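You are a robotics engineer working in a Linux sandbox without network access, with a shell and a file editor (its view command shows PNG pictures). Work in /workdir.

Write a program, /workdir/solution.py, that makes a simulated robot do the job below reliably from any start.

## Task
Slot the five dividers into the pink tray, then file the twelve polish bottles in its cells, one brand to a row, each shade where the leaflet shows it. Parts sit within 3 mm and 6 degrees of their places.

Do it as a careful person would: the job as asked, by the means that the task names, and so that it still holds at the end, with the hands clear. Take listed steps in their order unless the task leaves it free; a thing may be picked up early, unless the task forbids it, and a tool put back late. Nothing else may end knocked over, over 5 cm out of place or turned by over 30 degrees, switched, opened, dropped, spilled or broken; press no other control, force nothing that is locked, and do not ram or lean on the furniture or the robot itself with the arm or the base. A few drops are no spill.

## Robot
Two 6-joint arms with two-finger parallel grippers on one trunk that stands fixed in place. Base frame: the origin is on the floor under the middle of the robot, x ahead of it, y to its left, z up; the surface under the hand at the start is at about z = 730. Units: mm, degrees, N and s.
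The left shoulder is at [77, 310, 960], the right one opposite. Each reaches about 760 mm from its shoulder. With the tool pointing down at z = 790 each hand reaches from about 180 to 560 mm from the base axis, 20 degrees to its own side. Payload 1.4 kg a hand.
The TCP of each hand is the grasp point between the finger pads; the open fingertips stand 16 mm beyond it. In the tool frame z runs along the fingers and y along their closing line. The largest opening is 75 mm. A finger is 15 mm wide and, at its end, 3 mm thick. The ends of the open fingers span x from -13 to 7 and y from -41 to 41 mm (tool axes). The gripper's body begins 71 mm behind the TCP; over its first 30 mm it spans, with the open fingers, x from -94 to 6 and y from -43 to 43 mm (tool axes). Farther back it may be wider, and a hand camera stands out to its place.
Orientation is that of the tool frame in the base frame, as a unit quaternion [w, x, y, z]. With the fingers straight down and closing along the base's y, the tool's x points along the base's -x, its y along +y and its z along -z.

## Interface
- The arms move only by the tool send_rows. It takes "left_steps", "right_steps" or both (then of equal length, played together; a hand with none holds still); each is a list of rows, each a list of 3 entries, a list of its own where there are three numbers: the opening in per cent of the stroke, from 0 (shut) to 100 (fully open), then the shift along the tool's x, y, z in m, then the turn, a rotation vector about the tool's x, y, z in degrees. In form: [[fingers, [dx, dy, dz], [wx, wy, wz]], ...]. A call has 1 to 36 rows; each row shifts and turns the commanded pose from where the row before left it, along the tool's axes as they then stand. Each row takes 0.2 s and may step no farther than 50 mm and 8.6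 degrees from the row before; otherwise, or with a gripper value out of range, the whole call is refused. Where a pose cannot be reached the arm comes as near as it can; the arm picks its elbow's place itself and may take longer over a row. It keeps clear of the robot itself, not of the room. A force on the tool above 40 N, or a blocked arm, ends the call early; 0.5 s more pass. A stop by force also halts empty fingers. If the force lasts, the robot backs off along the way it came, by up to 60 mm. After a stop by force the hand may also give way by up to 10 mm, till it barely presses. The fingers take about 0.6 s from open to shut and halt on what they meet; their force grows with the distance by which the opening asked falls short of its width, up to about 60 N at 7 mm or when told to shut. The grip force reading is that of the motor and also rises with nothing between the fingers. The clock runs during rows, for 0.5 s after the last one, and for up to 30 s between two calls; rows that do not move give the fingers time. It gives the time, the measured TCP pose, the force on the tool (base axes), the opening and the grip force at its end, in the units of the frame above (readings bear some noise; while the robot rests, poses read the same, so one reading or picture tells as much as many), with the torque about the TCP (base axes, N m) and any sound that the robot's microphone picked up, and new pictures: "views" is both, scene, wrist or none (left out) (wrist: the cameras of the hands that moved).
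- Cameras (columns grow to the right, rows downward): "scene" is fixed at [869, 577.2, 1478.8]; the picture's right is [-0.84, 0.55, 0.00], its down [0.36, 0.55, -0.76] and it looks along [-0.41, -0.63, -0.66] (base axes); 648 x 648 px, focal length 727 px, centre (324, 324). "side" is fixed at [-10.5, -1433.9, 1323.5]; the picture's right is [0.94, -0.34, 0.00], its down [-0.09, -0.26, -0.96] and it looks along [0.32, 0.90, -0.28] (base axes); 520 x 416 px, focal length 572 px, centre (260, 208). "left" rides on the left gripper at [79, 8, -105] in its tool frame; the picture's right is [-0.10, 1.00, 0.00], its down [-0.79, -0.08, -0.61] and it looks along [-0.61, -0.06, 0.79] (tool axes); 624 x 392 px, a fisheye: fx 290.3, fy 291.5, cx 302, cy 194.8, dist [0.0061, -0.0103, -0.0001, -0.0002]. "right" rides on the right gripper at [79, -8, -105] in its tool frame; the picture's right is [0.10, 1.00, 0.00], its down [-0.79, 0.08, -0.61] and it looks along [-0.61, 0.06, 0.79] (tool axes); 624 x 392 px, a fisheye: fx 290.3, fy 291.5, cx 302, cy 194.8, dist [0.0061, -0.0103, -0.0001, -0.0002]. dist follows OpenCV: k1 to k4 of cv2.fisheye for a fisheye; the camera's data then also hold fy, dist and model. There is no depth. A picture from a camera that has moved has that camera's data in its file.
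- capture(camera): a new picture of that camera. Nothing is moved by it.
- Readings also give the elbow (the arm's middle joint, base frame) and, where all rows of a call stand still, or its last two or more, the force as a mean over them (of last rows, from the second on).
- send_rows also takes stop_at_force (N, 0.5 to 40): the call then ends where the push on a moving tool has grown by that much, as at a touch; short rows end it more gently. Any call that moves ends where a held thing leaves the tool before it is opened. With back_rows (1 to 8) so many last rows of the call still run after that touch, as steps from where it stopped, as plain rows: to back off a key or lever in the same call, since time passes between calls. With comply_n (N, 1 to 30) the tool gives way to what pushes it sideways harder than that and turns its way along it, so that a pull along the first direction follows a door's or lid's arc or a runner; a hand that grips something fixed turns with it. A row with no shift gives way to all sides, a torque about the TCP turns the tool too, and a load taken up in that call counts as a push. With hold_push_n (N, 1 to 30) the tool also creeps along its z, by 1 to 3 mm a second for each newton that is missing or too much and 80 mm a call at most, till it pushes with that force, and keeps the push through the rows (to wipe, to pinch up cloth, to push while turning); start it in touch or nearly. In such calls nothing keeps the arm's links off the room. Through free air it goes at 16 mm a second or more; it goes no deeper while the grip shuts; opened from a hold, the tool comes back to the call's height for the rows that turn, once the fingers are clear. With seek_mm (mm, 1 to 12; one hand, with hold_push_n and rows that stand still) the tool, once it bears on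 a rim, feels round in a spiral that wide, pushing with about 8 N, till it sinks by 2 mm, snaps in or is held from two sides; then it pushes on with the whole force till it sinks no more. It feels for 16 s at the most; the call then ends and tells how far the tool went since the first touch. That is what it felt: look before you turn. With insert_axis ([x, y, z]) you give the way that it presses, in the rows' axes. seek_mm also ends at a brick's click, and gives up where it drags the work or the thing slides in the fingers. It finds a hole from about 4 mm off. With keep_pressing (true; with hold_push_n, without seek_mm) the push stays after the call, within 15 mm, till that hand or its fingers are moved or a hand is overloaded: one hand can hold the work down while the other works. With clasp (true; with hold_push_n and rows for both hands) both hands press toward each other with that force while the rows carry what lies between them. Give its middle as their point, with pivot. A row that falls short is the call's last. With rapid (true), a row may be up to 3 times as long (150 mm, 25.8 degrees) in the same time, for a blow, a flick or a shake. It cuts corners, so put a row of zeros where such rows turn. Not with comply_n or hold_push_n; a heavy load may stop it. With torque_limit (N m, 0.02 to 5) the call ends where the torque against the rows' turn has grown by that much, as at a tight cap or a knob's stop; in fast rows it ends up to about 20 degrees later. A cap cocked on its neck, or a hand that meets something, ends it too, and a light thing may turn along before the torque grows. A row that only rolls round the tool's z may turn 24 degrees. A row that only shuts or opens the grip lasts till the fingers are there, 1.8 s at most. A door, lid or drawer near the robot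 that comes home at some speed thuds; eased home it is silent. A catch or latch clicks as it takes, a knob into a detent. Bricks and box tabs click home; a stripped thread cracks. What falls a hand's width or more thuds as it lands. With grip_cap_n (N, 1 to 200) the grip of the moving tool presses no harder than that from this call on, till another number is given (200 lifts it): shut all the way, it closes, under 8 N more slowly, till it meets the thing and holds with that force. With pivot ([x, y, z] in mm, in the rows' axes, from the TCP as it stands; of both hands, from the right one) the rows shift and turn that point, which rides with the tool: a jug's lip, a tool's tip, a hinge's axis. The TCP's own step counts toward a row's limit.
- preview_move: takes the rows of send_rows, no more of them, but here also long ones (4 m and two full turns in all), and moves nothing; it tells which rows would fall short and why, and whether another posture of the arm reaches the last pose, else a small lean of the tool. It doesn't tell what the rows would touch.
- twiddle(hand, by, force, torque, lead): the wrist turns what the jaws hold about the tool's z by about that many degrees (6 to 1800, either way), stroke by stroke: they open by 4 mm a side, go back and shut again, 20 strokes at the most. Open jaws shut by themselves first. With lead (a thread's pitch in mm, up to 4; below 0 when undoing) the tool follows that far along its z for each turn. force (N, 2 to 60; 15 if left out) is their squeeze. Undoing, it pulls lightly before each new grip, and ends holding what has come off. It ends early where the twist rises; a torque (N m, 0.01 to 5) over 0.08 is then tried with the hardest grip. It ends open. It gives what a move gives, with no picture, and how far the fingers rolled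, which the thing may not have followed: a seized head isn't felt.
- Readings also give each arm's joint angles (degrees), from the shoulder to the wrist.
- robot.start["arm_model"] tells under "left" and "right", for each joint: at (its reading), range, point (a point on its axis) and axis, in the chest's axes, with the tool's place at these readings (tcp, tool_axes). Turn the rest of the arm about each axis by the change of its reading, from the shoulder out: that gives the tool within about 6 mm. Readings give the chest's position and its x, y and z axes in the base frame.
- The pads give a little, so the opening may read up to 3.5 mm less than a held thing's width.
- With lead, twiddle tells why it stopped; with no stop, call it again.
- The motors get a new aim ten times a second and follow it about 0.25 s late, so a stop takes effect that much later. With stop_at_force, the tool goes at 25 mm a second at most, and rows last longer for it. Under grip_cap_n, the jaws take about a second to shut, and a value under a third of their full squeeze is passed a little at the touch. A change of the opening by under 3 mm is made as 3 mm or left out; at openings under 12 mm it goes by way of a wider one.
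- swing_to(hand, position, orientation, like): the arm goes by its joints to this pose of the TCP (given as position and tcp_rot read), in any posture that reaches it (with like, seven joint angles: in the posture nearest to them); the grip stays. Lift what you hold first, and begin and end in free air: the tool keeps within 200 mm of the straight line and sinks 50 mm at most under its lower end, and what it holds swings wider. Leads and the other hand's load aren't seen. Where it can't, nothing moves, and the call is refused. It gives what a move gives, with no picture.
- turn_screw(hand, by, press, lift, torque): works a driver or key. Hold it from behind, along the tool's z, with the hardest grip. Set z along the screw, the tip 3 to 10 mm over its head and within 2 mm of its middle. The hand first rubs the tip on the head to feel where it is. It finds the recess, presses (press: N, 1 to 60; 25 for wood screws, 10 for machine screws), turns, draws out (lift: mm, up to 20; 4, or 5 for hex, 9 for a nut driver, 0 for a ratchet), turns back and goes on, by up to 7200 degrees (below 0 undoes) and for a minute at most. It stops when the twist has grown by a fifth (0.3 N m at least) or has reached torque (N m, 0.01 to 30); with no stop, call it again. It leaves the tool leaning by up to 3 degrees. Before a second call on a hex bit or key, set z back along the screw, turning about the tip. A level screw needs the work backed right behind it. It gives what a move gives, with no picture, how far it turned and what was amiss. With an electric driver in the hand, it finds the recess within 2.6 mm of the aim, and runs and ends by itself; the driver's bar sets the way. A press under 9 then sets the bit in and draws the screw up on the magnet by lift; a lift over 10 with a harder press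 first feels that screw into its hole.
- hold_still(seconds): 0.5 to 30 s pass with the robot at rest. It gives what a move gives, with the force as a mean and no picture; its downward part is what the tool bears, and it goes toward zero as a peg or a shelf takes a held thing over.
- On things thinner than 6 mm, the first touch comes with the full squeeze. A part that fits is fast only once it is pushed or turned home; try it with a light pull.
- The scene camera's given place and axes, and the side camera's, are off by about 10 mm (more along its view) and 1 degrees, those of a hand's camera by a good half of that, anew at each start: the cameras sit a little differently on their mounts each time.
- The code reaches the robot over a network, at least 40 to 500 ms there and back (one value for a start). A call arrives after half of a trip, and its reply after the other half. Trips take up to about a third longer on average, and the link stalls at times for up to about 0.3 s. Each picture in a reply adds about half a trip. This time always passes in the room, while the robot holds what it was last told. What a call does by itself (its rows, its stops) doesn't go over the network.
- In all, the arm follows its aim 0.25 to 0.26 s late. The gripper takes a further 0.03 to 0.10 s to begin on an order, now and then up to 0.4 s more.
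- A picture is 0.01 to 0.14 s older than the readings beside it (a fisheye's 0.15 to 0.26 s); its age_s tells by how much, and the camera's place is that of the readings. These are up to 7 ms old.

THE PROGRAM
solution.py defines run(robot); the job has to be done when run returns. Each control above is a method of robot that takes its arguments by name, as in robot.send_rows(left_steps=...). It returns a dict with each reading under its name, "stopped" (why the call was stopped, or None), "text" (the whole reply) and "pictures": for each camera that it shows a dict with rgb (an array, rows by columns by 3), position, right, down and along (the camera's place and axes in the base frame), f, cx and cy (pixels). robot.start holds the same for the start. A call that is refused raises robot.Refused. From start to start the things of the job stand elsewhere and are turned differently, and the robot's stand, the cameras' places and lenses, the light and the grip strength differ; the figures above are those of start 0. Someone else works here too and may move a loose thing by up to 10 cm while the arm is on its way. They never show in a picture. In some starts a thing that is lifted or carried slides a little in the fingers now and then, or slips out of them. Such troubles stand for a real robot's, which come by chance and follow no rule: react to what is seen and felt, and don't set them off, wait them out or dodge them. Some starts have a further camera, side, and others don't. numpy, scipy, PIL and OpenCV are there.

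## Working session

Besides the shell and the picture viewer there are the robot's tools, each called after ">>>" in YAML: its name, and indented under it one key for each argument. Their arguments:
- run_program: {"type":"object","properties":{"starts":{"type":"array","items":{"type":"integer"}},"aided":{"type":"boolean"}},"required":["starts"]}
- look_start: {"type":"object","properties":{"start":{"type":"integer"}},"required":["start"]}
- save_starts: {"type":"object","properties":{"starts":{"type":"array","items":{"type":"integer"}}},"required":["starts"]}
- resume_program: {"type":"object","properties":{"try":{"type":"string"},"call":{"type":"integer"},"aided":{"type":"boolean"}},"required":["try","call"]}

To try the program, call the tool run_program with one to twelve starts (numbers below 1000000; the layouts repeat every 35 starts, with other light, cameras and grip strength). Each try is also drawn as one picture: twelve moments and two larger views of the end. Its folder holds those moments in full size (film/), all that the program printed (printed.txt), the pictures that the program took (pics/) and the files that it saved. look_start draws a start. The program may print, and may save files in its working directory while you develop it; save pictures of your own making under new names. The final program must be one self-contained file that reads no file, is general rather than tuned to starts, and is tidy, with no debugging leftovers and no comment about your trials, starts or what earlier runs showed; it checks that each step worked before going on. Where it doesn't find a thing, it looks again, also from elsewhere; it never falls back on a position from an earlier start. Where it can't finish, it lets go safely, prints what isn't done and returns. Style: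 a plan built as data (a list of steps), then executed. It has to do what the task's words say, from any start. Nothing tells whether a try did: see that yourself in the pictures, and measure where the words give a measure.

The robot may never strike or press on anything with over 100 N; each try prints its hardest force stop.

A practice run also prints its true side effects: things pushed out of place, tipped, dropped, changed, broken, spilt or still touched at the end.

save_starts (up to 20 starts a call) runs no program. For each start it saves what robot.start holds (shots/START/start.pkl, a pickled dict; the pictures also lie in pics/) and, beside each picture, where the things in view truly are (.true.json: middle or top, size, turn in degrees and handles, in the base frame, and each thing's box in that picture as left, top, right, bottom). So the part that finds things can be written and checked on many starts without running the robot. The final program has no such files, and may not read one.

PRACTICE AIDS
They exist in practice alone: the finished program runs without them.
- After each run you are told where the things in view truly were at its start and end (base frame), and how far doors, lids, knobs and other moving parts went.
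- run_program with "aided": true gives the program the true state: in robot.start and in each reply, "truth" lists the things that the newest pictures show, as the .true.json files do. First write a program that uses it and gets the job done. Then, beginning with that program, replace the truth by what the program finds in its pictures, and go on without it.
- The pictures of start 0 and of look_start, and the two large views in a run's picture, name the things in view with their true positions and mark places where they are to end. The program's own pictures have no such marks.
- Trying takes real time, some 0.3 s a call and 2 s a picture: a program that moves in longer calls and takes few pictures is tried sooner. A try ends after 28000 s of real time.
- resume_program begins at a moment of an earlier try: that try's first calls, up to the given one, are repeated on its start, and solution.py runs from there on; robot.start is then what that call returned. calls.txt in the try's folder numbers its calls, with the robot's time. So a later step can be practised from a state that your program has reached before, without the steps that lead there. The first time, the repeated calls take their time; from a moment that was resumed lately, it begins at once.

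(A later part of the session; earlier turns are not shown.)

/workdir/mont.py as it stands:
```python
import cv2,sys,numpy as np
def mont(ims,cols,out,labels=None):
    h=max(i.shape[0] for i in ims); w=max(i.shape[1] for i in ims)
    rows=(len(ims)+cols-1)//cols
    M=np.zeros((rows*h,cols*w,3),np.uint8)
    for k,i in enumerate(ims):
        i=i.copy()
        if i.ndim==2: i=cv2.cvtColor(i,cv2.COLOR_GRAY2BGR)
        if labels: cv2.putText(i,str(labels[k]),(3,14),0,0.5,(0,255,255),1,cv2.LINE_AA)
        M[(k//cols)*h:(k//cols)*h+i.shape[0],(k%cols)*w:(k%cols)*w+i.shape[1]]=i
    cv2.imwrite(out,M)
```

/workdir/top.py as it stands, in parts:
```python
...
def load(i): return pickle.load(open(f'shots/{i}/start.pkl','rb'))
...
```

View /workdir/v/a.png

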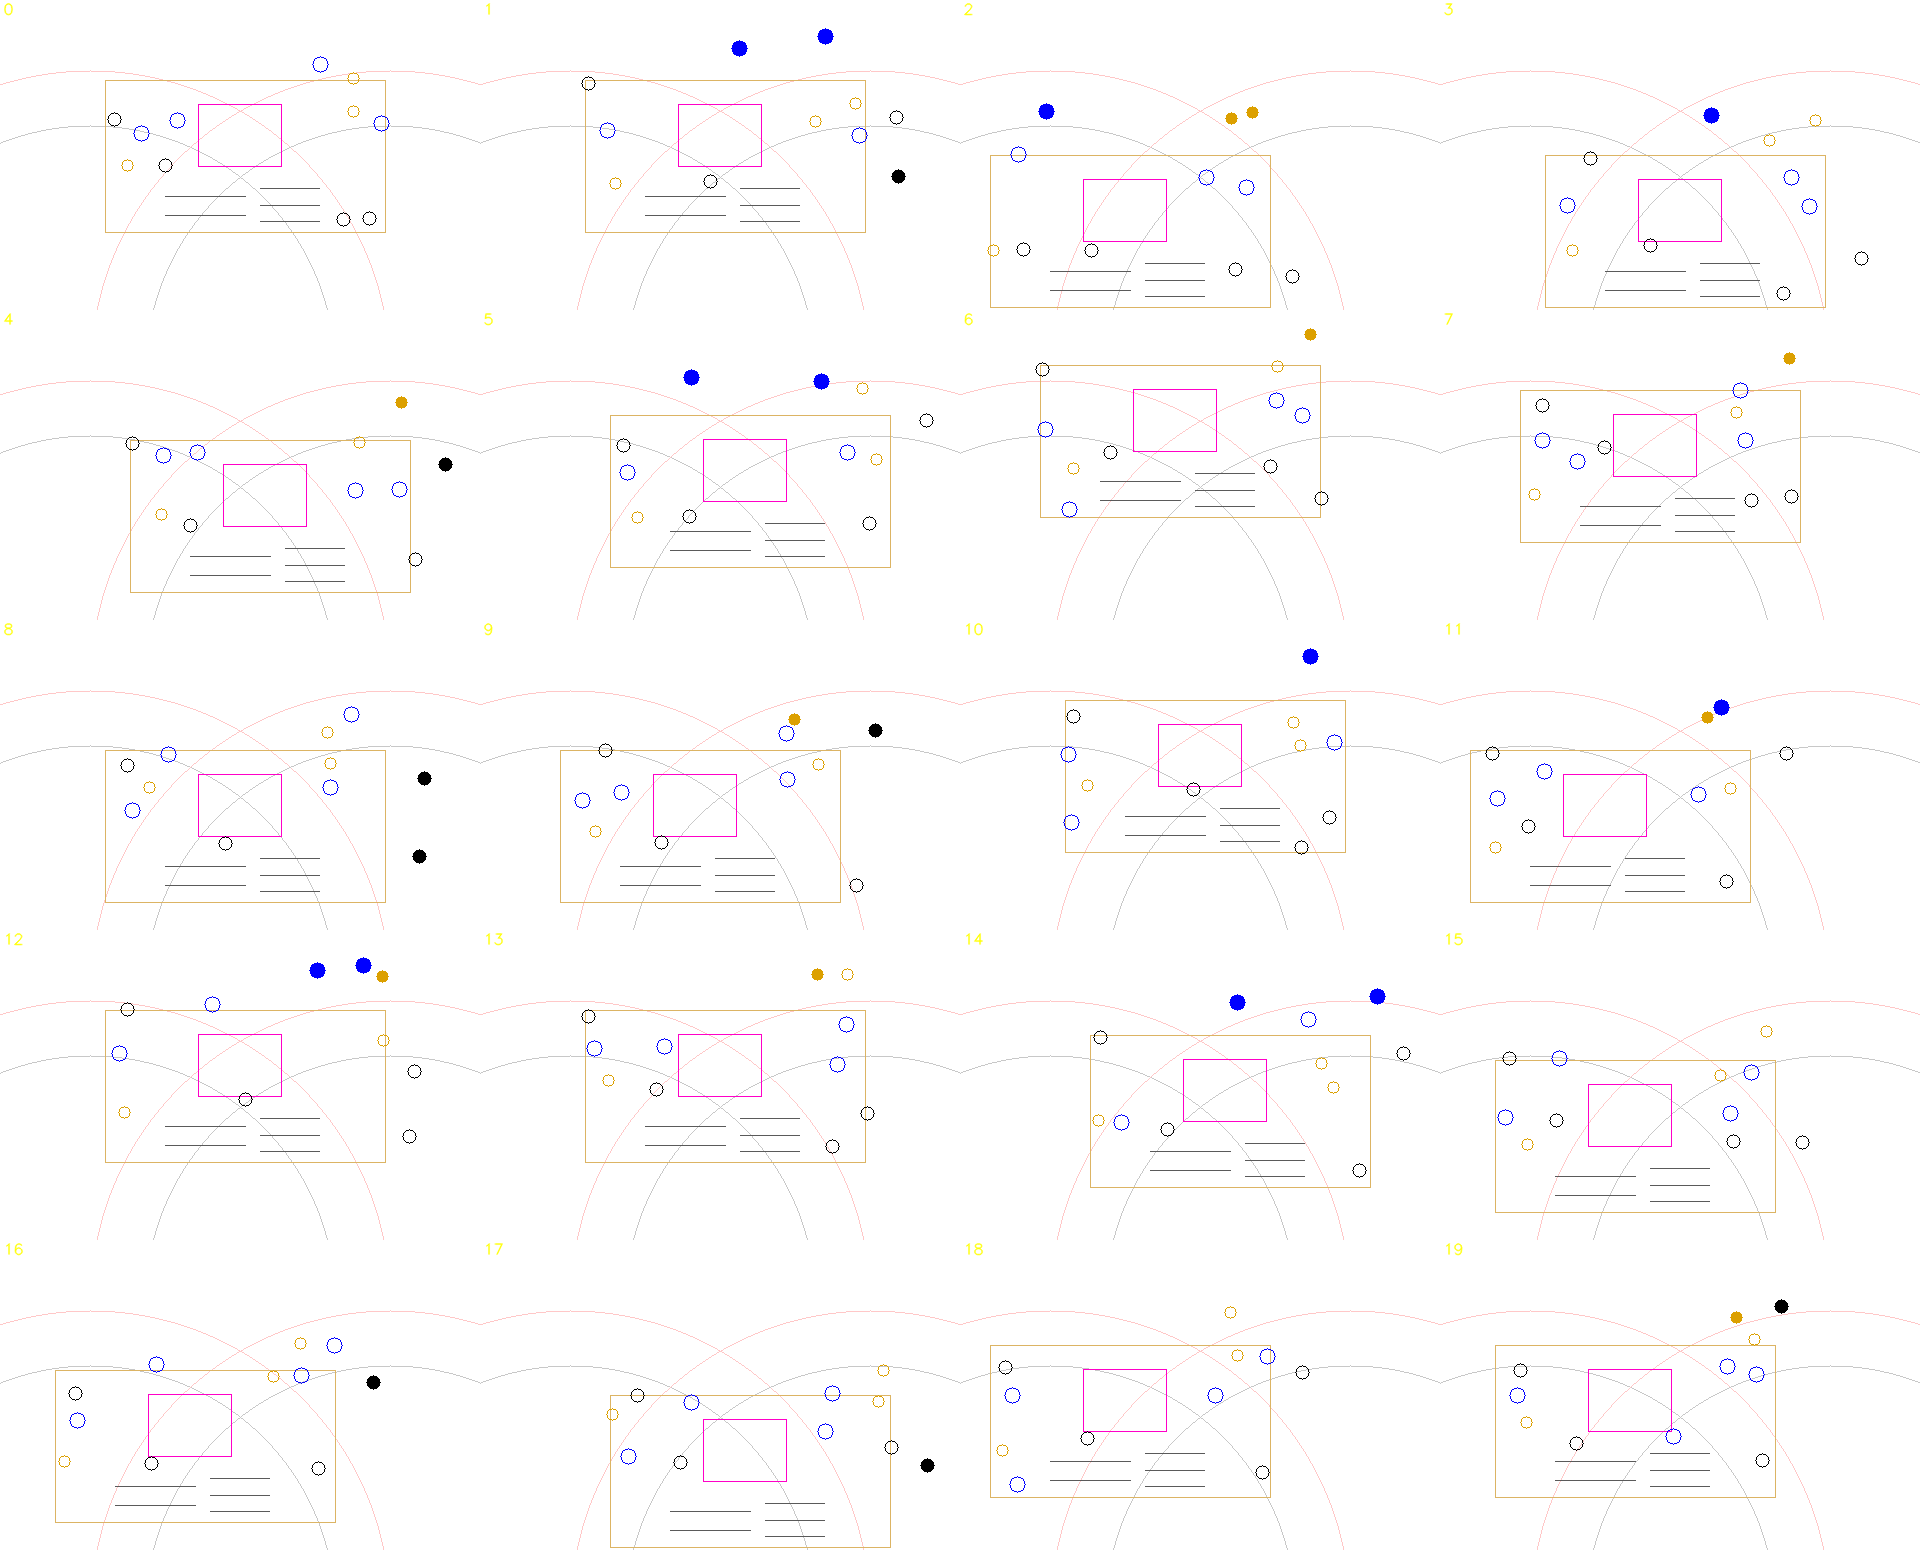

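View /workdir/v/c.png

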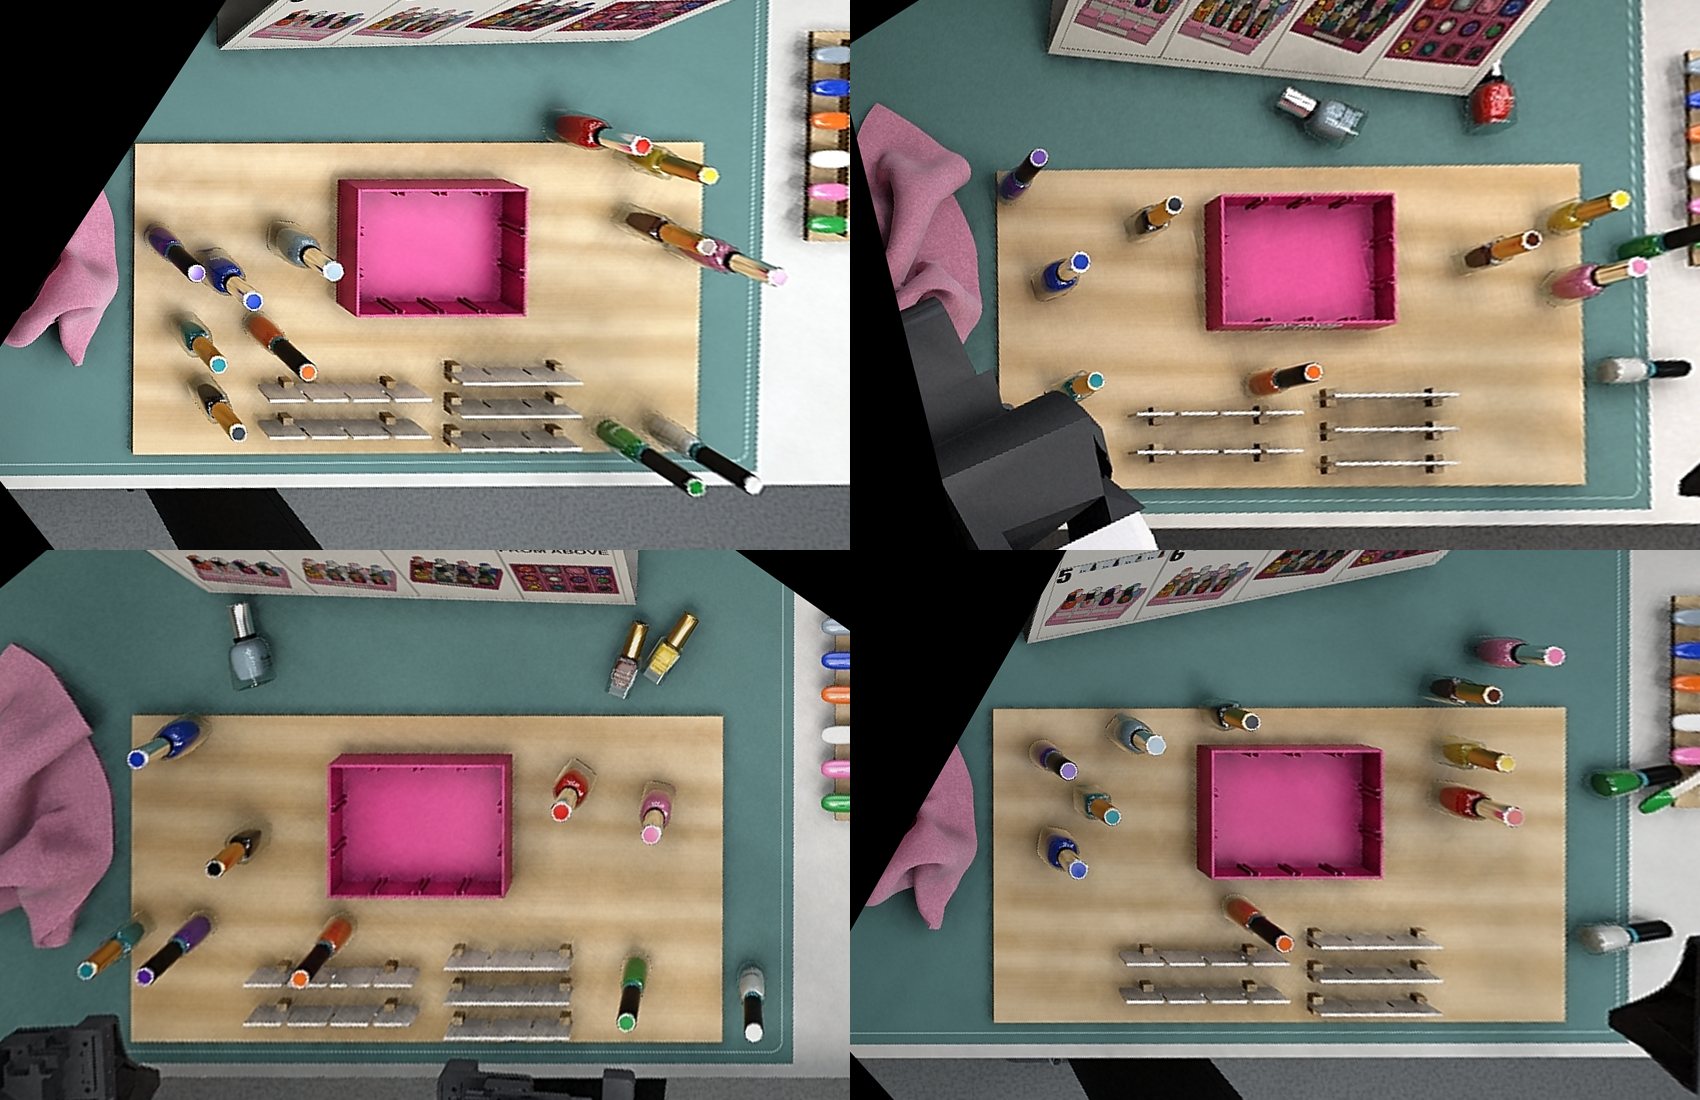

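```bash
cd /workdir; cat > solution.py <<'E'
import numpy as np, pickle, os
from scipy.spatial.transform import Rotation as Rot
np.set_printoptions(precision=1,suppress=True)
def q2R(q): return Rot.from_quat([q[1],q[2],q[3],q[0]]).as_matrix()
def tool(az,tilt,roll=0):
    R0=np.diag([-1.,1,-1])
    return Rot.from_euler('z',az,degrees=True).as_matrix()@Rot.from_euler('y',-tilt,degrees=True).as_matrix()@Rot.from_euler('z',roll,degrees=True).as_matrix()@R0
LOG=[]
def run(robot):
    print(os.getcwd(), os.listdir('.'), [a for a in dir(robot) if not a.startswith('_')])
    st=robot.start
    cmd={h:(np.array(st[h+'_position']),q2R(st[h+'_tcp_rot'])) for h in('left','right')}
    def go(h,p,R,g=100,views='wrist',v=30,**kw):
        p=np.array(p,float);p0,R0=cmd[h]
        w=Rot.from_matrix(R0.T@R).as_rotvec()
        n=int(max(1,np.ceil(np.linalg.norm(p-p0)/v),np.ceil(np.degrees(np.linalg.norm(w))/8)))
        rows=[];Rc=R0
        for i in range(n):
            rows.append([g,list(Rc.T@(p-p0)/n/1000),list(np.degrees(w)/n)])
            Rc=Rc@Rot.from_rotvec(w/n).as_matrix()
        rows+=[[g,[0,0,0],[0,0,0]]]*2
        r=robot.send_rows(**{h+'_steps':rows},views=views,**kw)
        cmd[h]=(p,R)
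        pm=np.array(r[h+'_position']);Rm=q2R(r[h+'_tcp_rot'])
        print(h,'t',r['time_s'],'cmd',p,'err',pm-p,np.degrees(Rot.from_matrix(Rm@R.T).as_rotvec()),r[h+'_joint angles'],r[h+'_wrist_force'],r['stopped'])
        LOG.append((h,p,R,r))
        return r
    r=go('right',[400,-120,900],tool(20,10)); print(r['text'])
    go('right',[480,-50,880],tool(25,20))
    go('right',[520,-20,850],tool(30,25))
    go('right',[520,-20,820],tool(0,25))
    go('right',[520,-20,790],tool(0,25))
    go('right',[520,-20,790],tool(0,25),g=0)
    for k in range(4): go('right',[520+2*(k+1),-20,790],tool(0,25),g=0,views='none')
    for k in range(4): go('right',[528-2*(k+1),-20,790],tool(0,25),g=0,views='none')
    for k in range(4): go('right',[520,-20+(k+1),790],tool(0,25),g=0,views='none')
    for k in range(4): go('right',[520,-16-(k+1),790],tool(0,25),g=0,views='none')
    for k in range(6): go('right',[520,-20,790],tool(0,25),g=0,views='none')
    go('right',[520,-20,850],tool(0,25))
    go('right',[450,-80,850],tool(0,0))
    go('right',[420,-100,810],tool(0,0))
    go('right',[420,-100,830],tool(0,20))
    go('right',[420,-100,850],tool(0,0,90))
    go('right',[420,-100,810],tool(0,0,90))
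    go('right',[420,-200,900],tool(0,0))
    go('right',[520,-200,900],tool(0,20))
    go('right',[540,-150,900],tool(20,30))
    go('right',[400,-300,950],tool(0,0))
    go('left',[450,200,950],tool(0,0))
    go('left',[520,200,870],tool(0,10))
    go('left',[450,70,880],tool(0,0))
    go('left',[420,70,810],tool(0,0))
    go('left',[420,70,880],tool(0,0))
    go('left',[520,0,860],tool(-30,25))
    print(robot.preview_move(left_steps=[[100,[-0.3,0,0],[0,0,0]]])['text'])
    print(robot.capture(camera='scene').keys())
    pickle.dump(LOG,open('log.pkl','wb'))
E
```

```text
(no output)
```

>>> run_program:
  starts: [0]
  aided: true

```text
start 0: the program ran to its end; ended at 74 s after 46 calls; force stops 0; side effects: none; picture: runs/004_start0/film.png
truly, at the start (base frame, mm): long divider middle [370.0, 70.0, 749.0], turned -90.0 degrees; long divider middle [407.0, 70.0, 749.0], turned -90.0 degrees; short divider middle [357.0, -100.0, 749.0], turned -90.0 degrees; short divider middle [390.0, -100.0, 749.0], turned -90.0 degrees; short divider middle [423.0, -100.0, 749.0], turned -90.0 degrees; polish bottle middle [672.0, -161.0, 770.0], turned 2.0 degrees; polish bottle middle [560.0, 125.0, 776.0], turned -5.0 degrees; polish bottle middle [553.0, -283.0, 776.0], turned -115.0 degrees; polish bottle middle [533.0, 198.0, 776.0], turned 99.0 degrees; polish bottle middle [470.0, 150.0, 778.0], turned -104.0 degrees; polish bottle middle [364.0, -259.0, 778.0], turned 21.0 degrees; polish bottle middle [561.0, 252.0, 778.0], turned -1.0 degrees; polish bottle middle [362.0, -206.0, 778.0], turned 114.0 degrees; polish bottle middle [644.0, -226.0, 772.0], turned -128.0 degrees; polish bottle middle [470.0, 225.0, 772.0], turned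 -83.0 degrees; polish bottle middle [578.0, -226.0, 772.0], turned -130.0 degrees
truly, at the end (base frame, mm): long divider middle [370.0, 70.0, 749.0], turned -90.0 degrees; long divider middle [407.0, 70.0, 749.0], turned -90.0 degrees; short divider middle [357.0, -100.0, 749.0], turned -90.0 degrees; short divider middle [390.0, -100.0, 749.0], turned -90.0 degrees; short divider middle [423.0, -100.0, 749.0], turned -90.0 degrees; polish bottle middle [672.0, -161.0, 770.0], turned 2.0 degrees; polish bottle middle [560.0, 125.0, 776.0], turned -5.0 degrees; polish bottle middle [553.0, -283.0, 776.0], turned -115.0 degrees; polish bottle middle [533.0, 198.0, 776.0], turned 99.0 degrees; polish bottle middle [470.0, 150.0, 778.0], turned -104.0 degrees; polish bottle middle [364.0, -259.0, 778.0], turned 21.0 degrees; polish bottle middle [561.0, 252.0, 778.0], turned -1.0 degrees; polish bottle middle [362.0, -206.0, 778.0], turned 114.0 degrees; polish bottle middle [644.0, -226.0, 772.0], turned -128.0 degrees; polish bottle middle [470.0, 225.0, 772.0], turned -83.0 degrees; polish bottle middle [578.0, -226.0, 772.0], turned -130.0 degrees
2 0.8 0.2] [33.0, 58.7, 0.0, 61.5, 39.1, 102.7, 30.6] [3.2, 2.2, 0.0] None
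right t 39.7 cmd [520. -20. 850.] err [ -0.9  -1.  -14.6] [-0.2  1.3  0.1] [32.9, 56.2, 0.0, 54.9, 48.8, 102.8, 30.5] [-0.5, -0.5, -3.3] None
right t 41.6 cmd [450. -80. 850.] err [ 0.9  1.6 -6.3] [-0.7  0.  -0.5] [27.2, 55.8, 0.0, 53.5, 71.1, 90.6, 27.6] [2.2, 1.1, -0.4] None
right t 43.1 cmd [ 420. -100.  810.] err [-0.9  1.5 -7.9] [-1.1  0.7 -0.3] [26.8, 49.2, 0.0, 75.6, 56.3, 90.6, 27.2] [5.3, 3.8, -0.1] None
right t 44.9 cmd [ 420. -100.  830.] err [-0.3 -1.  -4.7] [-0.3  1.2  0.5] [29.9, 31.4, 0.0, 100.2, 32.2, 99.4, 28.1] [4.5, 1.7, -1.5] None
right t 48.4 cmd [ 420. -100.  850.] err [ 1.1 -1.9  3. ] [ 0.1 -0.6 -0.8] [33.9, 40.0, 0.0, 79.5, 59.8, 90.2, -55.3] [-4.8, -3.6, 0.1] None
right t 50.0 cmd [ 420. -100.  810.] err [ 2.1 -0.8  8.9] [ 0.1 -0.6 -0.8] [34.0, 43.1, 0.0, 82.5, 53.9, 90.2, -55.2] [0.1, -0.4, 2.3] None
right t 53.5 cmd [ 420. -200.  900.] err [-2.5 -0.7 -9.4] [-0.5  1.   0.9] [14.1, 34.7, 0.0, 79.7, 66.6, 90.3, 13.3] [0.4, 1.1, -1.3] None
right t 55.5 cmd [ 520. -200.  900.] err [-2.6  4.4  2. ] [0.5 0.7 0.2] [13.0, 37.6, 0.0, 72.1, 51.4, 93.6, 12.3] [0.5, -0.3, 0.6] None
right t 57.3 cmd [ 540. -150.  900.] err [-0.6 -3.2 -7.9] [-0.6  1.5 -0.9] [16.9, 36.7, 0.0, 77.8, 37.1, 89.0, -2.0] [4.8, 1.0, 0.1] None
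right t 60.0 cmd [ 400. -300.  950.] err [ 2.6  5.3 -4.6] [0.6 0.2 0.2] [0.6, 25.9, 0.0, 80.5, 73.7, 89.5, 0.4] [4.9, -0.1, 0.4] None
left t 63.4 cmd [450. 200. 950.] err [1.9 1.8 1.6] [-0.1 -0.6 -0.3] [12.7, 41.4, 0.0, 54.5, 83.5, 90.0, 12.4] [-7.0, 1.4, -2.8] None
left t 65.3 cmd [520. 200. 870.] err [-0.9 -4.5  6.7] [-0.8 -0.6  0. ] [12.2, 48.5, 0.0, 58.5, 62.6, 91.5, 12.2] [1.5, -1.0, 2.4] None
left t 67.5 cmd [450.  70. 880.] err [3.1 3.8 3.9] [ 0.  -0.7 -0.3] [27.5, 55.6, 0.0, 44.7, 79.1, 90.3, 27.2] [-4.9, 3.6, -1.0] None
left t 69.2 cmd [420.  70. 810.] err [ 2.1  5.6 -5. ] [ 0.8  0.9 -0.1] [29.0, 52.2, 0.0, 69.4, 59.5, 90.3, 28.9] [6.4, -1.6, -0.1] None
left t 71.0 cmd [420.  70. 880.] err [-0.1  3.5 -8.8] [ 0.9  1.  -0.3] [29.4, 48.4, 0.0, 60.9, 72.0, 90.3, 29.2] [0.8, 0.3, -2.0] None
left t 73.1 cmd [520.   0. 860.] err [0.6 3.6 4.4] [ 0.1 -0.1  0.7] [33.0, 54.2, 0.0, 52.7, 48.2, 91.7, 3.4] [-7.3, 4.8, -1.8] None
left hand would fall short: row 1 (row 1: the arm can't take that pose from this posture; short by 271.0 mm and 0.0 degrees; no clear posture reaches the last pose from here)
dict_keys(['stopped', 'text', 'taken', 'truth', 'pictures'])
```

```bash
cd /workdir; ls runs/004_start0 runs/004_start0/pics | head -40; cut -c1-200 runs/004_start0/printed.txt | head -52; head -5 runs/004_start0/calls.txt | cut -c1-300
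```

```text
runs/004_start0:
calls.txt
film
film.png
log.pkl
pics
printed.txt
solution.py

runs/004_start0/pics:
000_left.json
000_left.png
000_right.json
000_right.png
000_scene.json
000_scene.png
000_side.json
000_side.png
001_right.json
001_right.png
002_right.json
002_right.png
003_right.json
003_right.png
005_right.json
005_right.png
006_right.json
006_right.png
007_right.json
007_right.png
036_right.json
036_right.png
037_right.json
037_right.png
039_right.json
039_right.png
040_right.json
040_right.png
041_right.json
041_right.png
/workdir/runs/004_start0 ['.link', 'solution.py', 'printed.txt', 'pics'] ['Refused', 'start']
right t 1.6 cmd [ 400. -120.  900.] err [-0.4  0.2  5.1] [ 0.8 -0.2 -0.6] [27.4, 26.1, 0.0, 88.6, 54.8, 90.8, 8.0] [0.9, -0.8, 1.0] None
time_s: 1.6
left_position: [272.1, 452.7, 953.0]
left_tcp_rot: [-0.006, -0.001, 1.0, 0.008]
left_wrist_force: [-0.5, 1.0, -0.4]
left_mean force: [0.07, -0.07, -0.1]
left_wrist_torque: [0.02, 0.02, 0.03]
left_width: 74.9
left_finger_force: 0.0
left_joint angles: [-30.2, 6.2, 0.0, 104.4, 69.6, 91.2, -30.0]
left_elbow: [102.1, 323.9, 1221.8]
right_position: [399.6, -119.8, 905.1]
right_tcp_rot: [0.089, -0.167, 0.982, 0.021]
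right_wrist_force: [0.9, -0.8, 1.0]
right_mean force: [1.22, 0.2, 1.81]
right_wrist_torque: [0.03, 0.09, -0.06]
right_width: 74.9
right_finger_force: 0.1
right_joint angles: [27.4, 26.1, 0.0, 88.6, 54.8, 90.8, 8.0]
right_elbow: [181.3, -237.1, 1196.9]
right joints allow a turn about the tool's z of: [110.0, -130.0]
chest position: [0.1, 0.0, 960.0]
chest axes: [[1.0, 0.0, 0.0], [0.0, 1.0, 0.0], [0.0, 0.0, 1.0]]
right t 3.6 cmd [480. -50. 880.] err [-2.8 -3.7  2.8] [ 0.4  0.4 -0.7] [30.6, 41.4, 0.0, 70.1, 48.7, 91.6, 6.0] [-2.0, -0.5, 0.3] None
right t 5.1 cmd [520. -20. 850.] err [-1.7 -5.3  3.3] [-0.5 -0.  -1.2] [31.2, 50.7, 0.0, 61.6, 42.9, 91.3, 2.0] [-5.6, -3.3, 0.4] None
right t 7.0 cmd [520. -20. 820.] err [ 0.3 -0.8  4.2] [ 0.8 -0.1  0.3] [32.8, 55.0, 0.0, 60.1, 43.0, 102.6, 30.3] [-6.5, -4.6, 0.0] None
right t 8.4 cmd [520. -20. 790.] err [ 2.6  0.8 11.1] [ 0.9 -0.4  0.2] [32.8, 56.9, 0.0, 62.0, 38.8, 102.7, 30.3] [-0.9, -0.3, 1.0] None
right t 10.3 cmd [520. -20. 790.] err [2.  0.7 9.4] [ 0.8 -0.3  0.2] [32.8, 57.0, 0.0, 62.1, 38.8, 102.7, 30.4] [-0.9, -2.0, 0.5] None
right t 11.7 cmd [522. -20. 790.] err [-0.6  0.   6.5] [0.6 0.  0. ] [32.8, 57.4, 0.0, 62.0, 38.8, 102.7, 30.4] [-3.4, -3.2, 0.7] None
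right t 12.9 cmd [524. -20. 790.] err [-1.3  0.4  5.4] [ 0.7 -0.1  0.1] [32.8, 57.8, 0.0, 61.5, 38.9, 102.7, 30.4] [-6.2, -4.0, 0.4] None
right t 14.2 cmd [526. -20. 790.] err [-1.4  0.5  4.5] [ 0.7 -0.2  0. ] [32.7, 58.2, 0.0, 60.9, 38.9, 102.7, 30.4] [-6.2, -4.3, 0.4] None
right t 15.5 cmd [528. -20. 790.] err [0.  2.1 5.7] [ 0.9 -0.4 -0. ] [32.6, 58.9, 0.0, 59.3, 39.6, 102.7, 30.3] [-6.5, -4.1, 0.3] None
right t 16.7 cmd [526. -20. 790.] err [1.4 2.7 5.8] [ 0.9 -0.4 -0. ] [32.7, 58.9, 0.0, 59.4, 39.5, 102.7, 30.4] [0.5, 1.5, 1.4] None
right t 18.0 cmd [524. -20. 790.] err [1.9 2.7 4.4] [ 0.7 -0.2  0.1] [32.8, 58.8, 0.0, 59.7, 39.5, 102.7, 30.4] [1.6, 1.1, 0.7] None
right t 19.3 cmd [522. -20. 790.] err [1.  1.2 1.6] [0.4 0.3 0.1] [32.8, 58.8, 0.0, 60.4, 39.5, 102.7, 30.4] [2.3, 1.2, 0.1] None
right t 20.6 cmd [520. -20. 790.] err [-1.2 -1.1 -3.8] [-0.   0.9  0.1] [32.9, 58.7, 0.0, 61.6, 39.1, 102.7, 30.4] [4.3, 2.6, 0.3] None
right t 21.8 cmd [520. -19. 790.] err [-1.3 -2.  -3.8] [-0.   0.9  0.2] [32.9, 58.7, 0.0, 61.6, 39.1, 102.7, 30.4] [2.9, 1.3, -0.7] None
right t 23.1 cmd [520. -18. 790.] err [-1.7 -2.2 -3.6] [0.1 0.9 0.2] [33.0, 58.7, 0.0, 61.6, 39.1, 102.7, 30.5] [0.8, 0.0, 0.6] None
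right t 24.3 cmd [520. -17. 790.] err [-1.5 -2.1 -3.5] [0.1 0.9 0.2] [33.1, 58.8, 0.0, 61.4, 39.1, 102.7, 30.5] [-2.4, -3.8, -0.5] None
right t 25.6 cmd [520. -16. 790.] err [-0.3 -2.  -1.8] [0.3 0.6 0.2] [33.1, 58.8, 0.0, 61.0, 39.2, 102.7, 30.6] [-4.8, -3.3, -0.9] None
right t 26.8 cmd [520. -17. 790.] err [-0.2 -0.9 -1.7] [0.3 0.6 0.2] [33.1, 58.8, 0.0, 61.0, 39.2, 102.7, 30.6] [-3.3, -3.8, -0.6] None
right t 28.1 cmd [520. -18. 790.] err [-0.3  0.  -1.6] [0.3 0.6 0.2] [33.1, 58.8, 0.0, 61.1, 39.1, 102.7, 30.6] [2.5, 1.1, 0.3] None
right t 29.4 cmd [520. -19. 790.] err [-0.1  0.6 -1.5] [0.3 0.6 0.2] [33.1, 58.7, 0.0, 61.1, 39.1, 102.7, 30.6] [2.2, 1.1, 0.1] None
right t 30.6 cmd [520. -20. 790.] err [-1.   0.9 -2.7] [0.2 0.7 0.2] [33.0, 58.7, 0.0, 61.4, 39.1, 102.7, 30.5] [3.7, 2.6, 0.2] None
right t 31.9 cmd [520. -20. 790.] err [-1.   0.9 -2.7] [0.2 0.7 0.2] [33.0, 58.7, 0.0, 61.4, 39.1, 102.7, 30.5] [4.1, 2.4, -0.9] None
right t 33.2 cmd [520. -20. 790.] err [-1.1  0.8 -2.7] [0.2 0.7 0.2] [33.0, 58.7, 0.0, 61.4, 39.1, 102.7, 30.5] [3.9, 2.9, -0.5] None
right t 34.4 cmd [520. -20. 790.] err [-1.1  0.8 -2.8] [0.2 0.7 0.2] [33.0, 58.7, 0.0, 61.4, 39.1, 102.7, 30.6] [4.2, 1.5, -0.6] None
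right t 35.7 cmd [520. -20. 790.] err [-1.1  0.8 -2.8] [0.2 0.8 0.2] [33.0, 58.7, 0.0, 61.4, 39.1, 102.7, 30.6] [4.0, 2.5, -0.8] None
right t 37.0 cmd [520. -20. 790.] err [-1.2  0.8 -2.8] [0.2 0.8 0.2] [33.0, 58.7, 0.0, 61.5, 39.1, 102.7, 30.6] [2.6, 3.2, -0.8] None
right t 38.2 cmd [520. -20. 790.] err [-1.2  0.7 -2.8] [0.2 0.8 0.2] [33.0, 58.7, 0.0, 61.5, 39.1, 102.7, 30.6] [3.2, 2.2, 0.0] None
right t 39.7 cmd [520. -20. 850.] err [ -0.9  -1.  -14.6] [-0.2  1.3  0.1] [32.9, 56.2, 0.0, 54.9, 48.8, 102.8, 30.5] [-0.5, -0.5, -3.3] None
1 1.6 s send_rows
2 3.6 s send_rows
3 5.1 s send_rows
4 7.0 s send_rows
5 8.4 s send_rows
```

```bash
cd /workdir; cat > ik.py <<'E'
import numpy as np
from scipy.spatial.transform import Rotation as Rot
def rx(a): c,s=np.cos(a),np.sin(a); return np.array([[1,0,0],[0,c,-s],[0,s,c]])
def ry(a): c,s=np.cos(a),np.sin(a); return np.array([[c,0,s],[0,1,0],[-s,0,c]])
def rz(a): c,s=np.cos(a),np.sin(a); return np.array([[c,-s,0],[s,c,0],[0,0,1]])
def q2R(q): return Rot.from_quat([q[1],q[2],q[3],q[0]]).as_matrix()
def fk(h,q,full=False):
    s=1 if h=='right' else -1
    a=np.radians(q)
    p=np.array([60,-300*s,960.]);P=[p];R=rz(s*a[0]);A=[np.array([0,0,s*1.])]
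    p=p+R@[20,0,0];P.append(p);A.append(R[:,1]);R=R@ry(a[1])
    p=p+R@[0,0,264];P.append(p);A.append(R[:,1]);R=R@ry(a[2]-np.pi/2)
    p=p+R@[245,0,60];P.append(p);A.append(R[:,1]);R=R@ry(a[3]-np.pi/2)
    p=p+R@[0,0,-74];P.append(p);A.append(-s*R[:,0]);R=R@rx(-s*(a[4]-np.pi/2))
    P.append(p);A.append(-s*R[:,2]);R=R@rz(-s*a[5])
    p=p+R@[-44,0,-166.3];R=R@np.diag([-1.,1,-1])
    return (p,R,np.array(P),np.array(A)) if full else (p,R)
def jac(h,q):
    p,R,P,A=fk(h,q,True); return np.r_[np.cross(A,p-P).T,A.T]
def ikn(h,p,R,q):
    q=np.array(q,float)
    for i in range(30):
        p1,R1=fk(h,q); e=np.r_[p-p1,Rot.from_matrix(R@R1.T).as_rotvec()]
        q+=np.degrees(np.linalg.solve(jac(h,q),e))
    return q
def q6(r,h): return np.array(r[h+'_joint angles'])[[0,1,3,4,5,6]]
E
python3 -c "
from ik import *
import pickle,cv2
from mont import mont
np.set_printoptions(precision=2,suppress=True,linewidth=200)
L=pickle.load(open('runs/004_start0/log.pkl','rb'))
ql=None
for h,p,R,r in L:
    q=q6(r,h);pm=np.array(r[h+'_position']);Rm=q2R(r[h+'_tcp_rot'])
    qc=ikn(h,p,R,q); qm=ikn(h,pm,Rm,q)
    print(h[0],'dq',qc-(ql if ql is not None else qc),'err',qm-qc,'fk',np.abs(fk(h,q)[0]-pm).max().round(1)); ql=qc
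ims=[r['pictures'][h]['rgb'][...,::-1] for h,p,R,r in L if r['pictures']]
print(len(ims))
mont(ims[:12],3,'v/a.png',list(range(12)));mont(ims[12:],3,'v/b.png',list(range(12,30)))
"
```

```text
r dq [0. 0. 0. 0. 0. 0.] err [-0.22 -0.81  0.02  0.25 -0.51  0.51] fk 0.2
r dq [  3.34  15.58 -19.57  -6.     0.71  -1.9 ] err [-0.41 -1.06  1.15  0.07 -0.45  0.53] fk 0.4
r dq [ 0.46  9.31 -8.59 -5.81 -1.44 -4.32] err [-0.2  -1.12  1.24  0.1   0.78  0.7 ] fk 0.3
r dq [ 1.69  4.13 -1.19  0.71 12.75 29.29] err [-0.31 -0.92  0.82 -0.45 -0.77 -0.34] fk 0.3
r dq [ 0.    2.14  2.94 -5.08  0.    0.  ] err [-0.26 -1.11 -0.33  0.54 -0.65 -0.24] fk 0.3
r dq [ 0. -0.  0. -0.  0. -0.] err [-0.23 -0.94 -0.3   0.52 -0.61 -0.2 ] fk 0.5
r dq [-0.12  0.46 -0.89  0.4  -0.04 -0.12] err [-0.13 -0.98  0.37  0.33 -0.53  0.05] fk 0.2
r dq [-0.12  0.47 -0.91  0.41 -0.04 -0.12] err [-0.06 -1.17  1.04 -0.29 -0.57 -0.  ] fk 0.3
r dq [-0.12  0.48 -0.92  0.42 -0.04 -0.11] err [-0.03 -1.22  1.37 -0.66 -0.48  0.12] fk 0.2
r dq [-0.12  0.49 -0.94  0.43 -0.04 -0.11] err [ 0.01 -1.08  0.89 -0.61 -0.52  0.25] fk 0.3
r dq [ 0.12 -0.49  0.94 -0.43  0.04  0.11] err [-0.02 -0.65  0.03 -0.19 -0.53  0.23] fk 0.3
r dq [ 0.12 -0.48  0.92 -0.42  0.04  0.11] err [-0.02 -0.06 -0.83  0.38 -0.5   0.01] fk 0.4
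r dq [ 0.12 -0.47  0.91 -0.41  0.04  0.12] err [-0.13  0.28 -0.95  0.67 -0.58 -0.02] fk 0.5
r dq [ 0.12 -0.46  0.89 -0.4   0.04  0.12] err [-0.19  0.65 -0.54  0.61 -0.53 -0.12] fk 0.2
r dq [ 0.09  0.16 -0.31  0.17  0.03  0.09] err [-0.26  0.49 -0.22  0.42 -0.58 -0.31] fk 0.1
r dq [ 0.09  0.16 -0.31  0.17  0.03  0.09] err [-0.29  0.27  0.15  0.2  -0.69 -0.32] fk 0.1
r dq [ 0.09  0.16 -0.31  0.17  0.03  0.09] err [-0.29  0.32  0.03  0.27 -0.69 -0.32] fk 0.3
r dq [ 0.09  0.16 -0.32  0.17  0.03  0.09] err [-0.38  0.11  0.12  0.06 -0.77 -0.31] fk 0.2
r dq [-0.09 -0.16  0.32 -0.17 -0.03 -0.09] err [-0.28  0.3  -0.28  0.29 -0.73 -0.22] fk 0.1
r dq [-0.09 -0.16  0.31 -0.17 -0.03 -0.09] err [-0.19  0.41 -0.53  0.44 -0.7  -0.14] fk 0.5
r dq [-0.09 -0.16  0.31 -0.17 -0.03 -0.09] err [-0.15  0.55 -0.81  0.6  -0.68 -0.09] fk 0.7
r dq [-0.09 -0.16  0.31 -0.17 -0.03 -0.09] err [-0.03  0.58 -0.6   0.46 -0.56  0.  ] fk 0.4
r dq [0. 0. 0. 0. 0. 0.] err [-0.03  0.58 -0.6   0.46 -0.56  0.  ] fk 0.4
r dq [0. 0. 0. 0. 0. 0.] err [-0.04  0.54 -0.53  0.42 -0.56  0.  ] fk 0.3
r dq [ 0. -0. -0.  0.  0.  0.] err [-0.04  0.55 -0.52  0.41 -0.56  0.  ] fk 0.2
r dq [0. 0. 0. 0. 0. 0.] err [-0.06  0.65 -0.74  0.62 -0.62  0.  ] fk 0.2
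r dq [ 0. -0.  0. -0.  0.  0.] err [-0.05  0.63 -0.69  0.6  -0.62  0.01] fk 0.5
r dq [0. 0. 0. 0. 0. 0.] err [-0.06  0.61 -0.66  0.58 -0.62  0.  ] fk 0.4
r dq [-0.   -3.55 -7.2  10.75  0.   -0.  ] err [-0.21  1.79 -0.28 -0.26 -0.59 -0.08] fk 0.2
r dq [ -6.21   0.17  -0.79  21.95 -13.34  -3.69] err [ 0.29  1.1  -0.61 -0.17  0.61  0.75] fk 0.3
r dq [ -0.54  -7.2   22.57 -15.37   0.    -0.54] err [ 0.45  1.76 -1.18  0.54  0.71  0.8 ] fk 0.4
r dq [  3.8  -17.36  24.39 -24.51   9.89   2.28] err [-0.26  1.23 -0.94  0.85 -0.56 -0.66] fk 0.4
r dq [  3.99  10.69 -22.18  28.96  -9.89 -84.49] err [-0.24 -0.61  0.32 -0.22  0.25  0.57] fk 0.4
r dq [ 0.    3.17  4.12 -7.28  0.    0.  ] err [-0.19 -0.87 -0.65  1.01  0.25  0.62] fk 0.5
r dq [-20.23 -10.12  -4.29  14.4    0.    69.77] err [ 0.17  0.94  0.86 -0.69  0.2  -0.75] fk 0.3
r dq [ -1.22   3.53  -5.88 -17.2    4.31  -1.97] err [ 0.35  0.1  -0.72  1.16 -0.59  0.36] fk 0.5
r dq [  4.41  -2.01   5.78 -14.19  -5.76 -14.46] err [-0.22  1.41 -0.97  1.15  0.47  0.52] fk 0.3
r dq [-17.09 -10.28   1.96  38.29   1.45   2.52] err [ 0.56  0.89 -0.2  -0.46 -0.57  0.33] fk 0.3
l dq [ 12.98  16.52 -26.01   9.49   0.    12.98] err [-0.24 -0.22 -0.09 -0.27  0.01 -0.59] fk 0.2
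l dq [ -1.07   7.86   3.55 -21.2    2.05  -1.25] err [ 0.3  -1.04  0.35 -0.01 -0.6   0.46] fk 0.3
l dq [ 16.02   6.7  -13.64  16.73  -2.05  16.2 ] err [-0.43 -0.51 -0.05 -0.05  0.32 -0.77] fk 0.3
l dq [  1.73  -5.38  26.08 -20.7    0.     1.73] err [-0.63  1.48 -1.39  1.09  0.26 -0.74] fk 0.2
l dq [ 0.   -3.69 -9.57 13.26  0.    0.  ] err [-0.24  1.42 -0.31  0.25  0.3  -0.58] fk 0.3
l dq [  3.64   7.74  -8.61 -24.1    1.39 -26.67] err [-0.3  -0.62  0.15  0.45  0.27  0.35] fk 0.3
22
```

View /workdir/v/a.png

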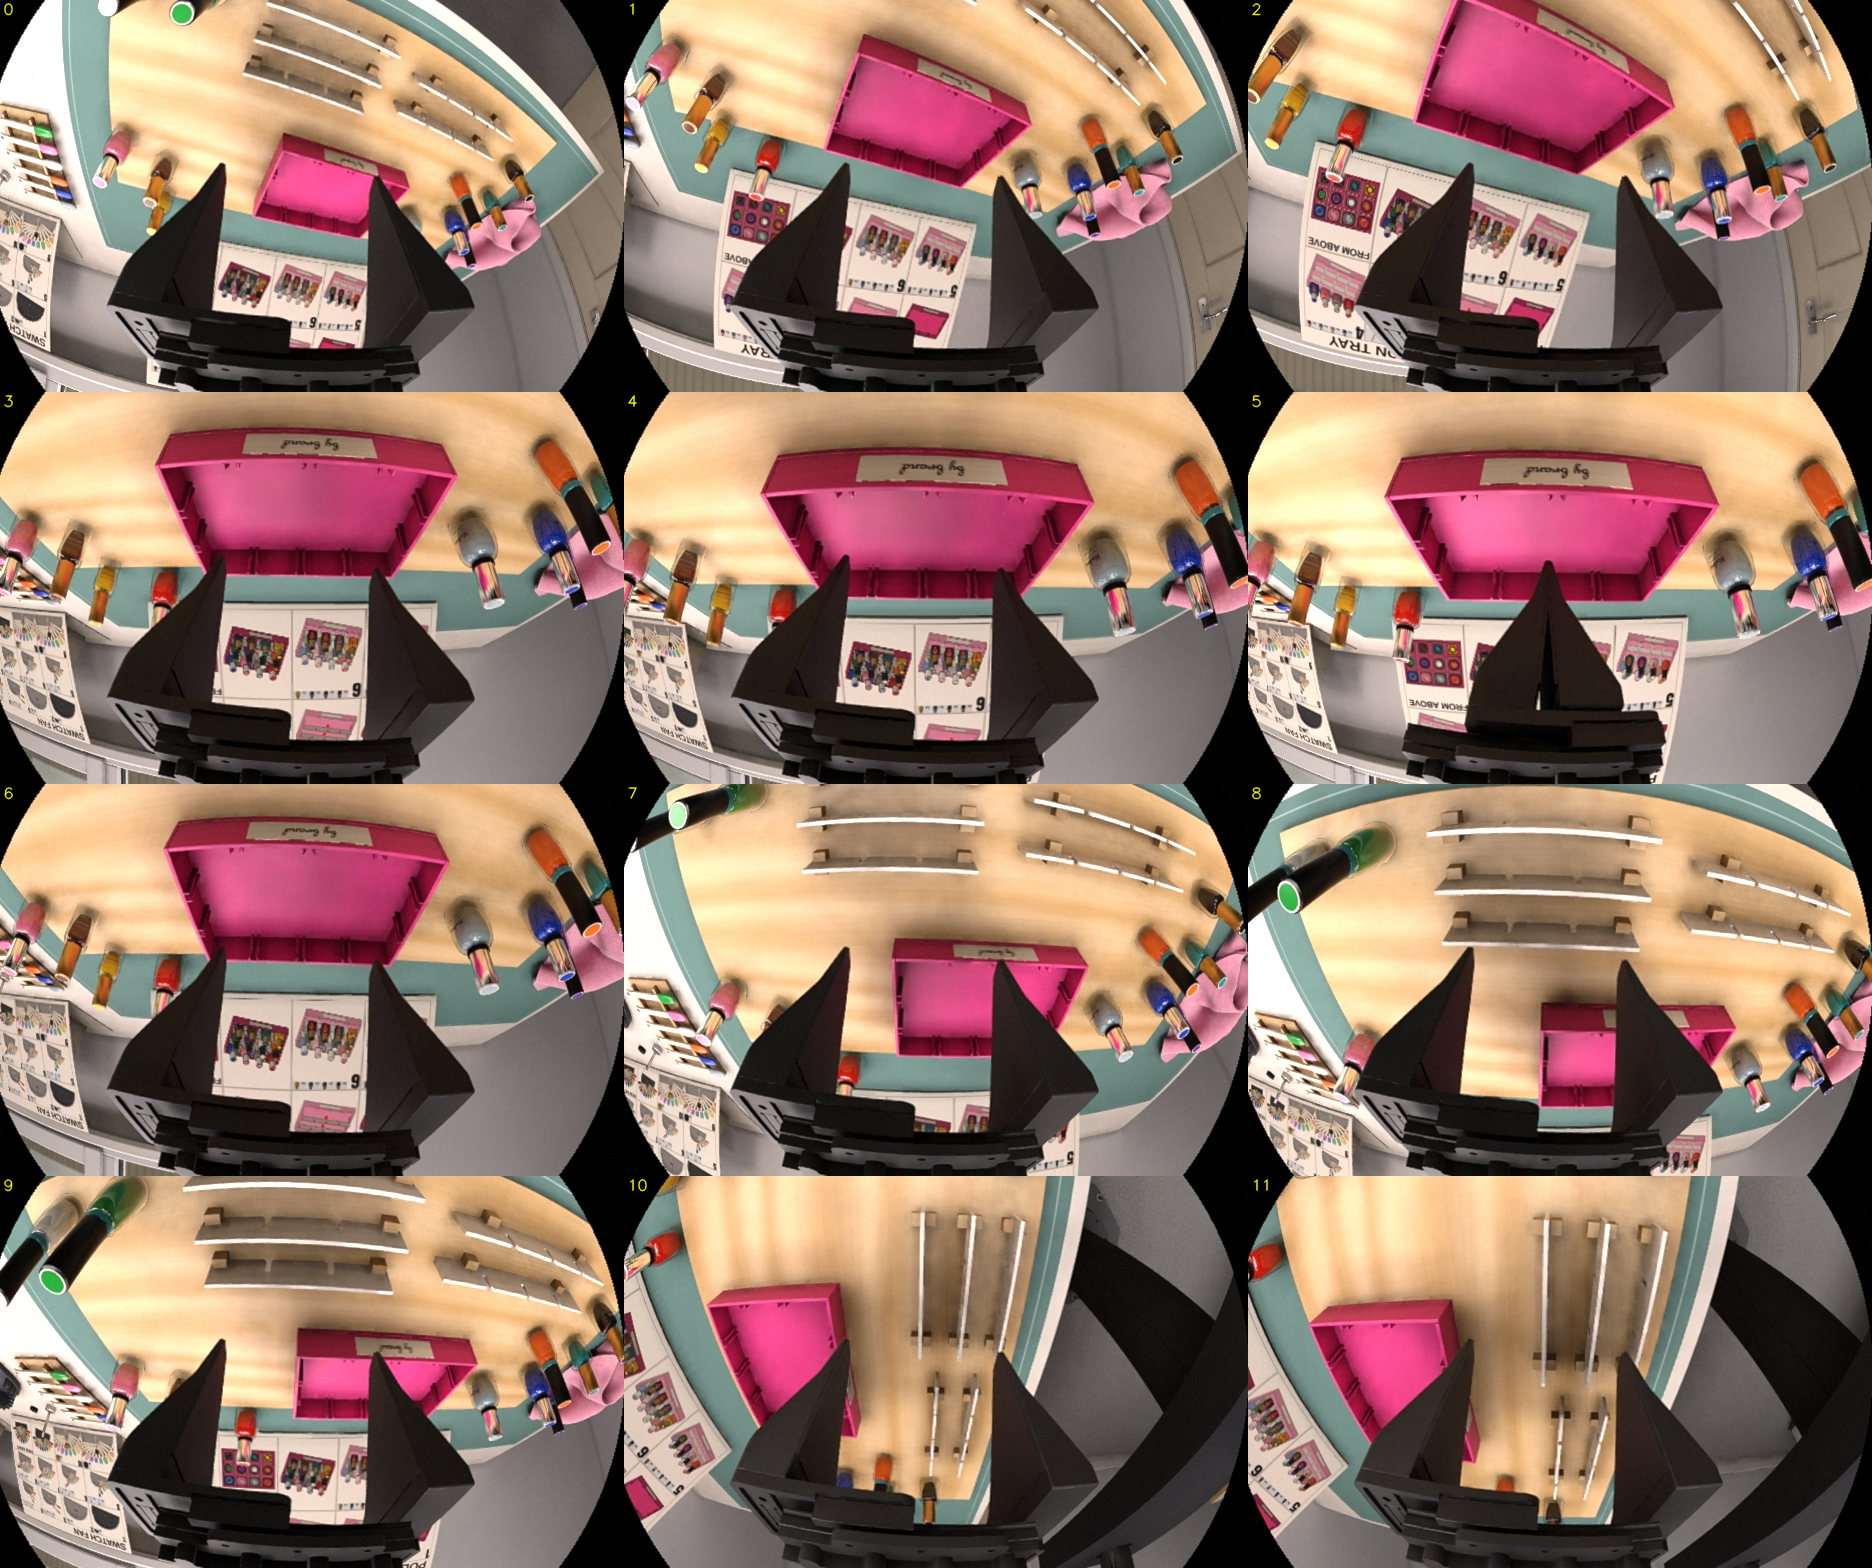

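```bash
cd /workdir; python3 -c "
import pickle,cv2
from mont import mont
L=pickle.load(open('runs/004_start0/log.pkl','rb'))
ims=[r['pictures'][h]['rgb'][...,::-1] for h,p,R,r in L if r['pictures']]
z=lambda im,x,y,w,h,s:cv2.resize(im[y:y+h,x:x+w],None,fx=s,fy=s,interpolation=cv2.INTER_LANCZOS4)
mont([z(ims[5],120,50,360,170,4.5),z(ims[9],170,0,440,150,3.7)],1,'v/c.png')
mont(ims[13:22],3,'v/b.png',list(range(13,30)))
"
```

```text
(no output)
```

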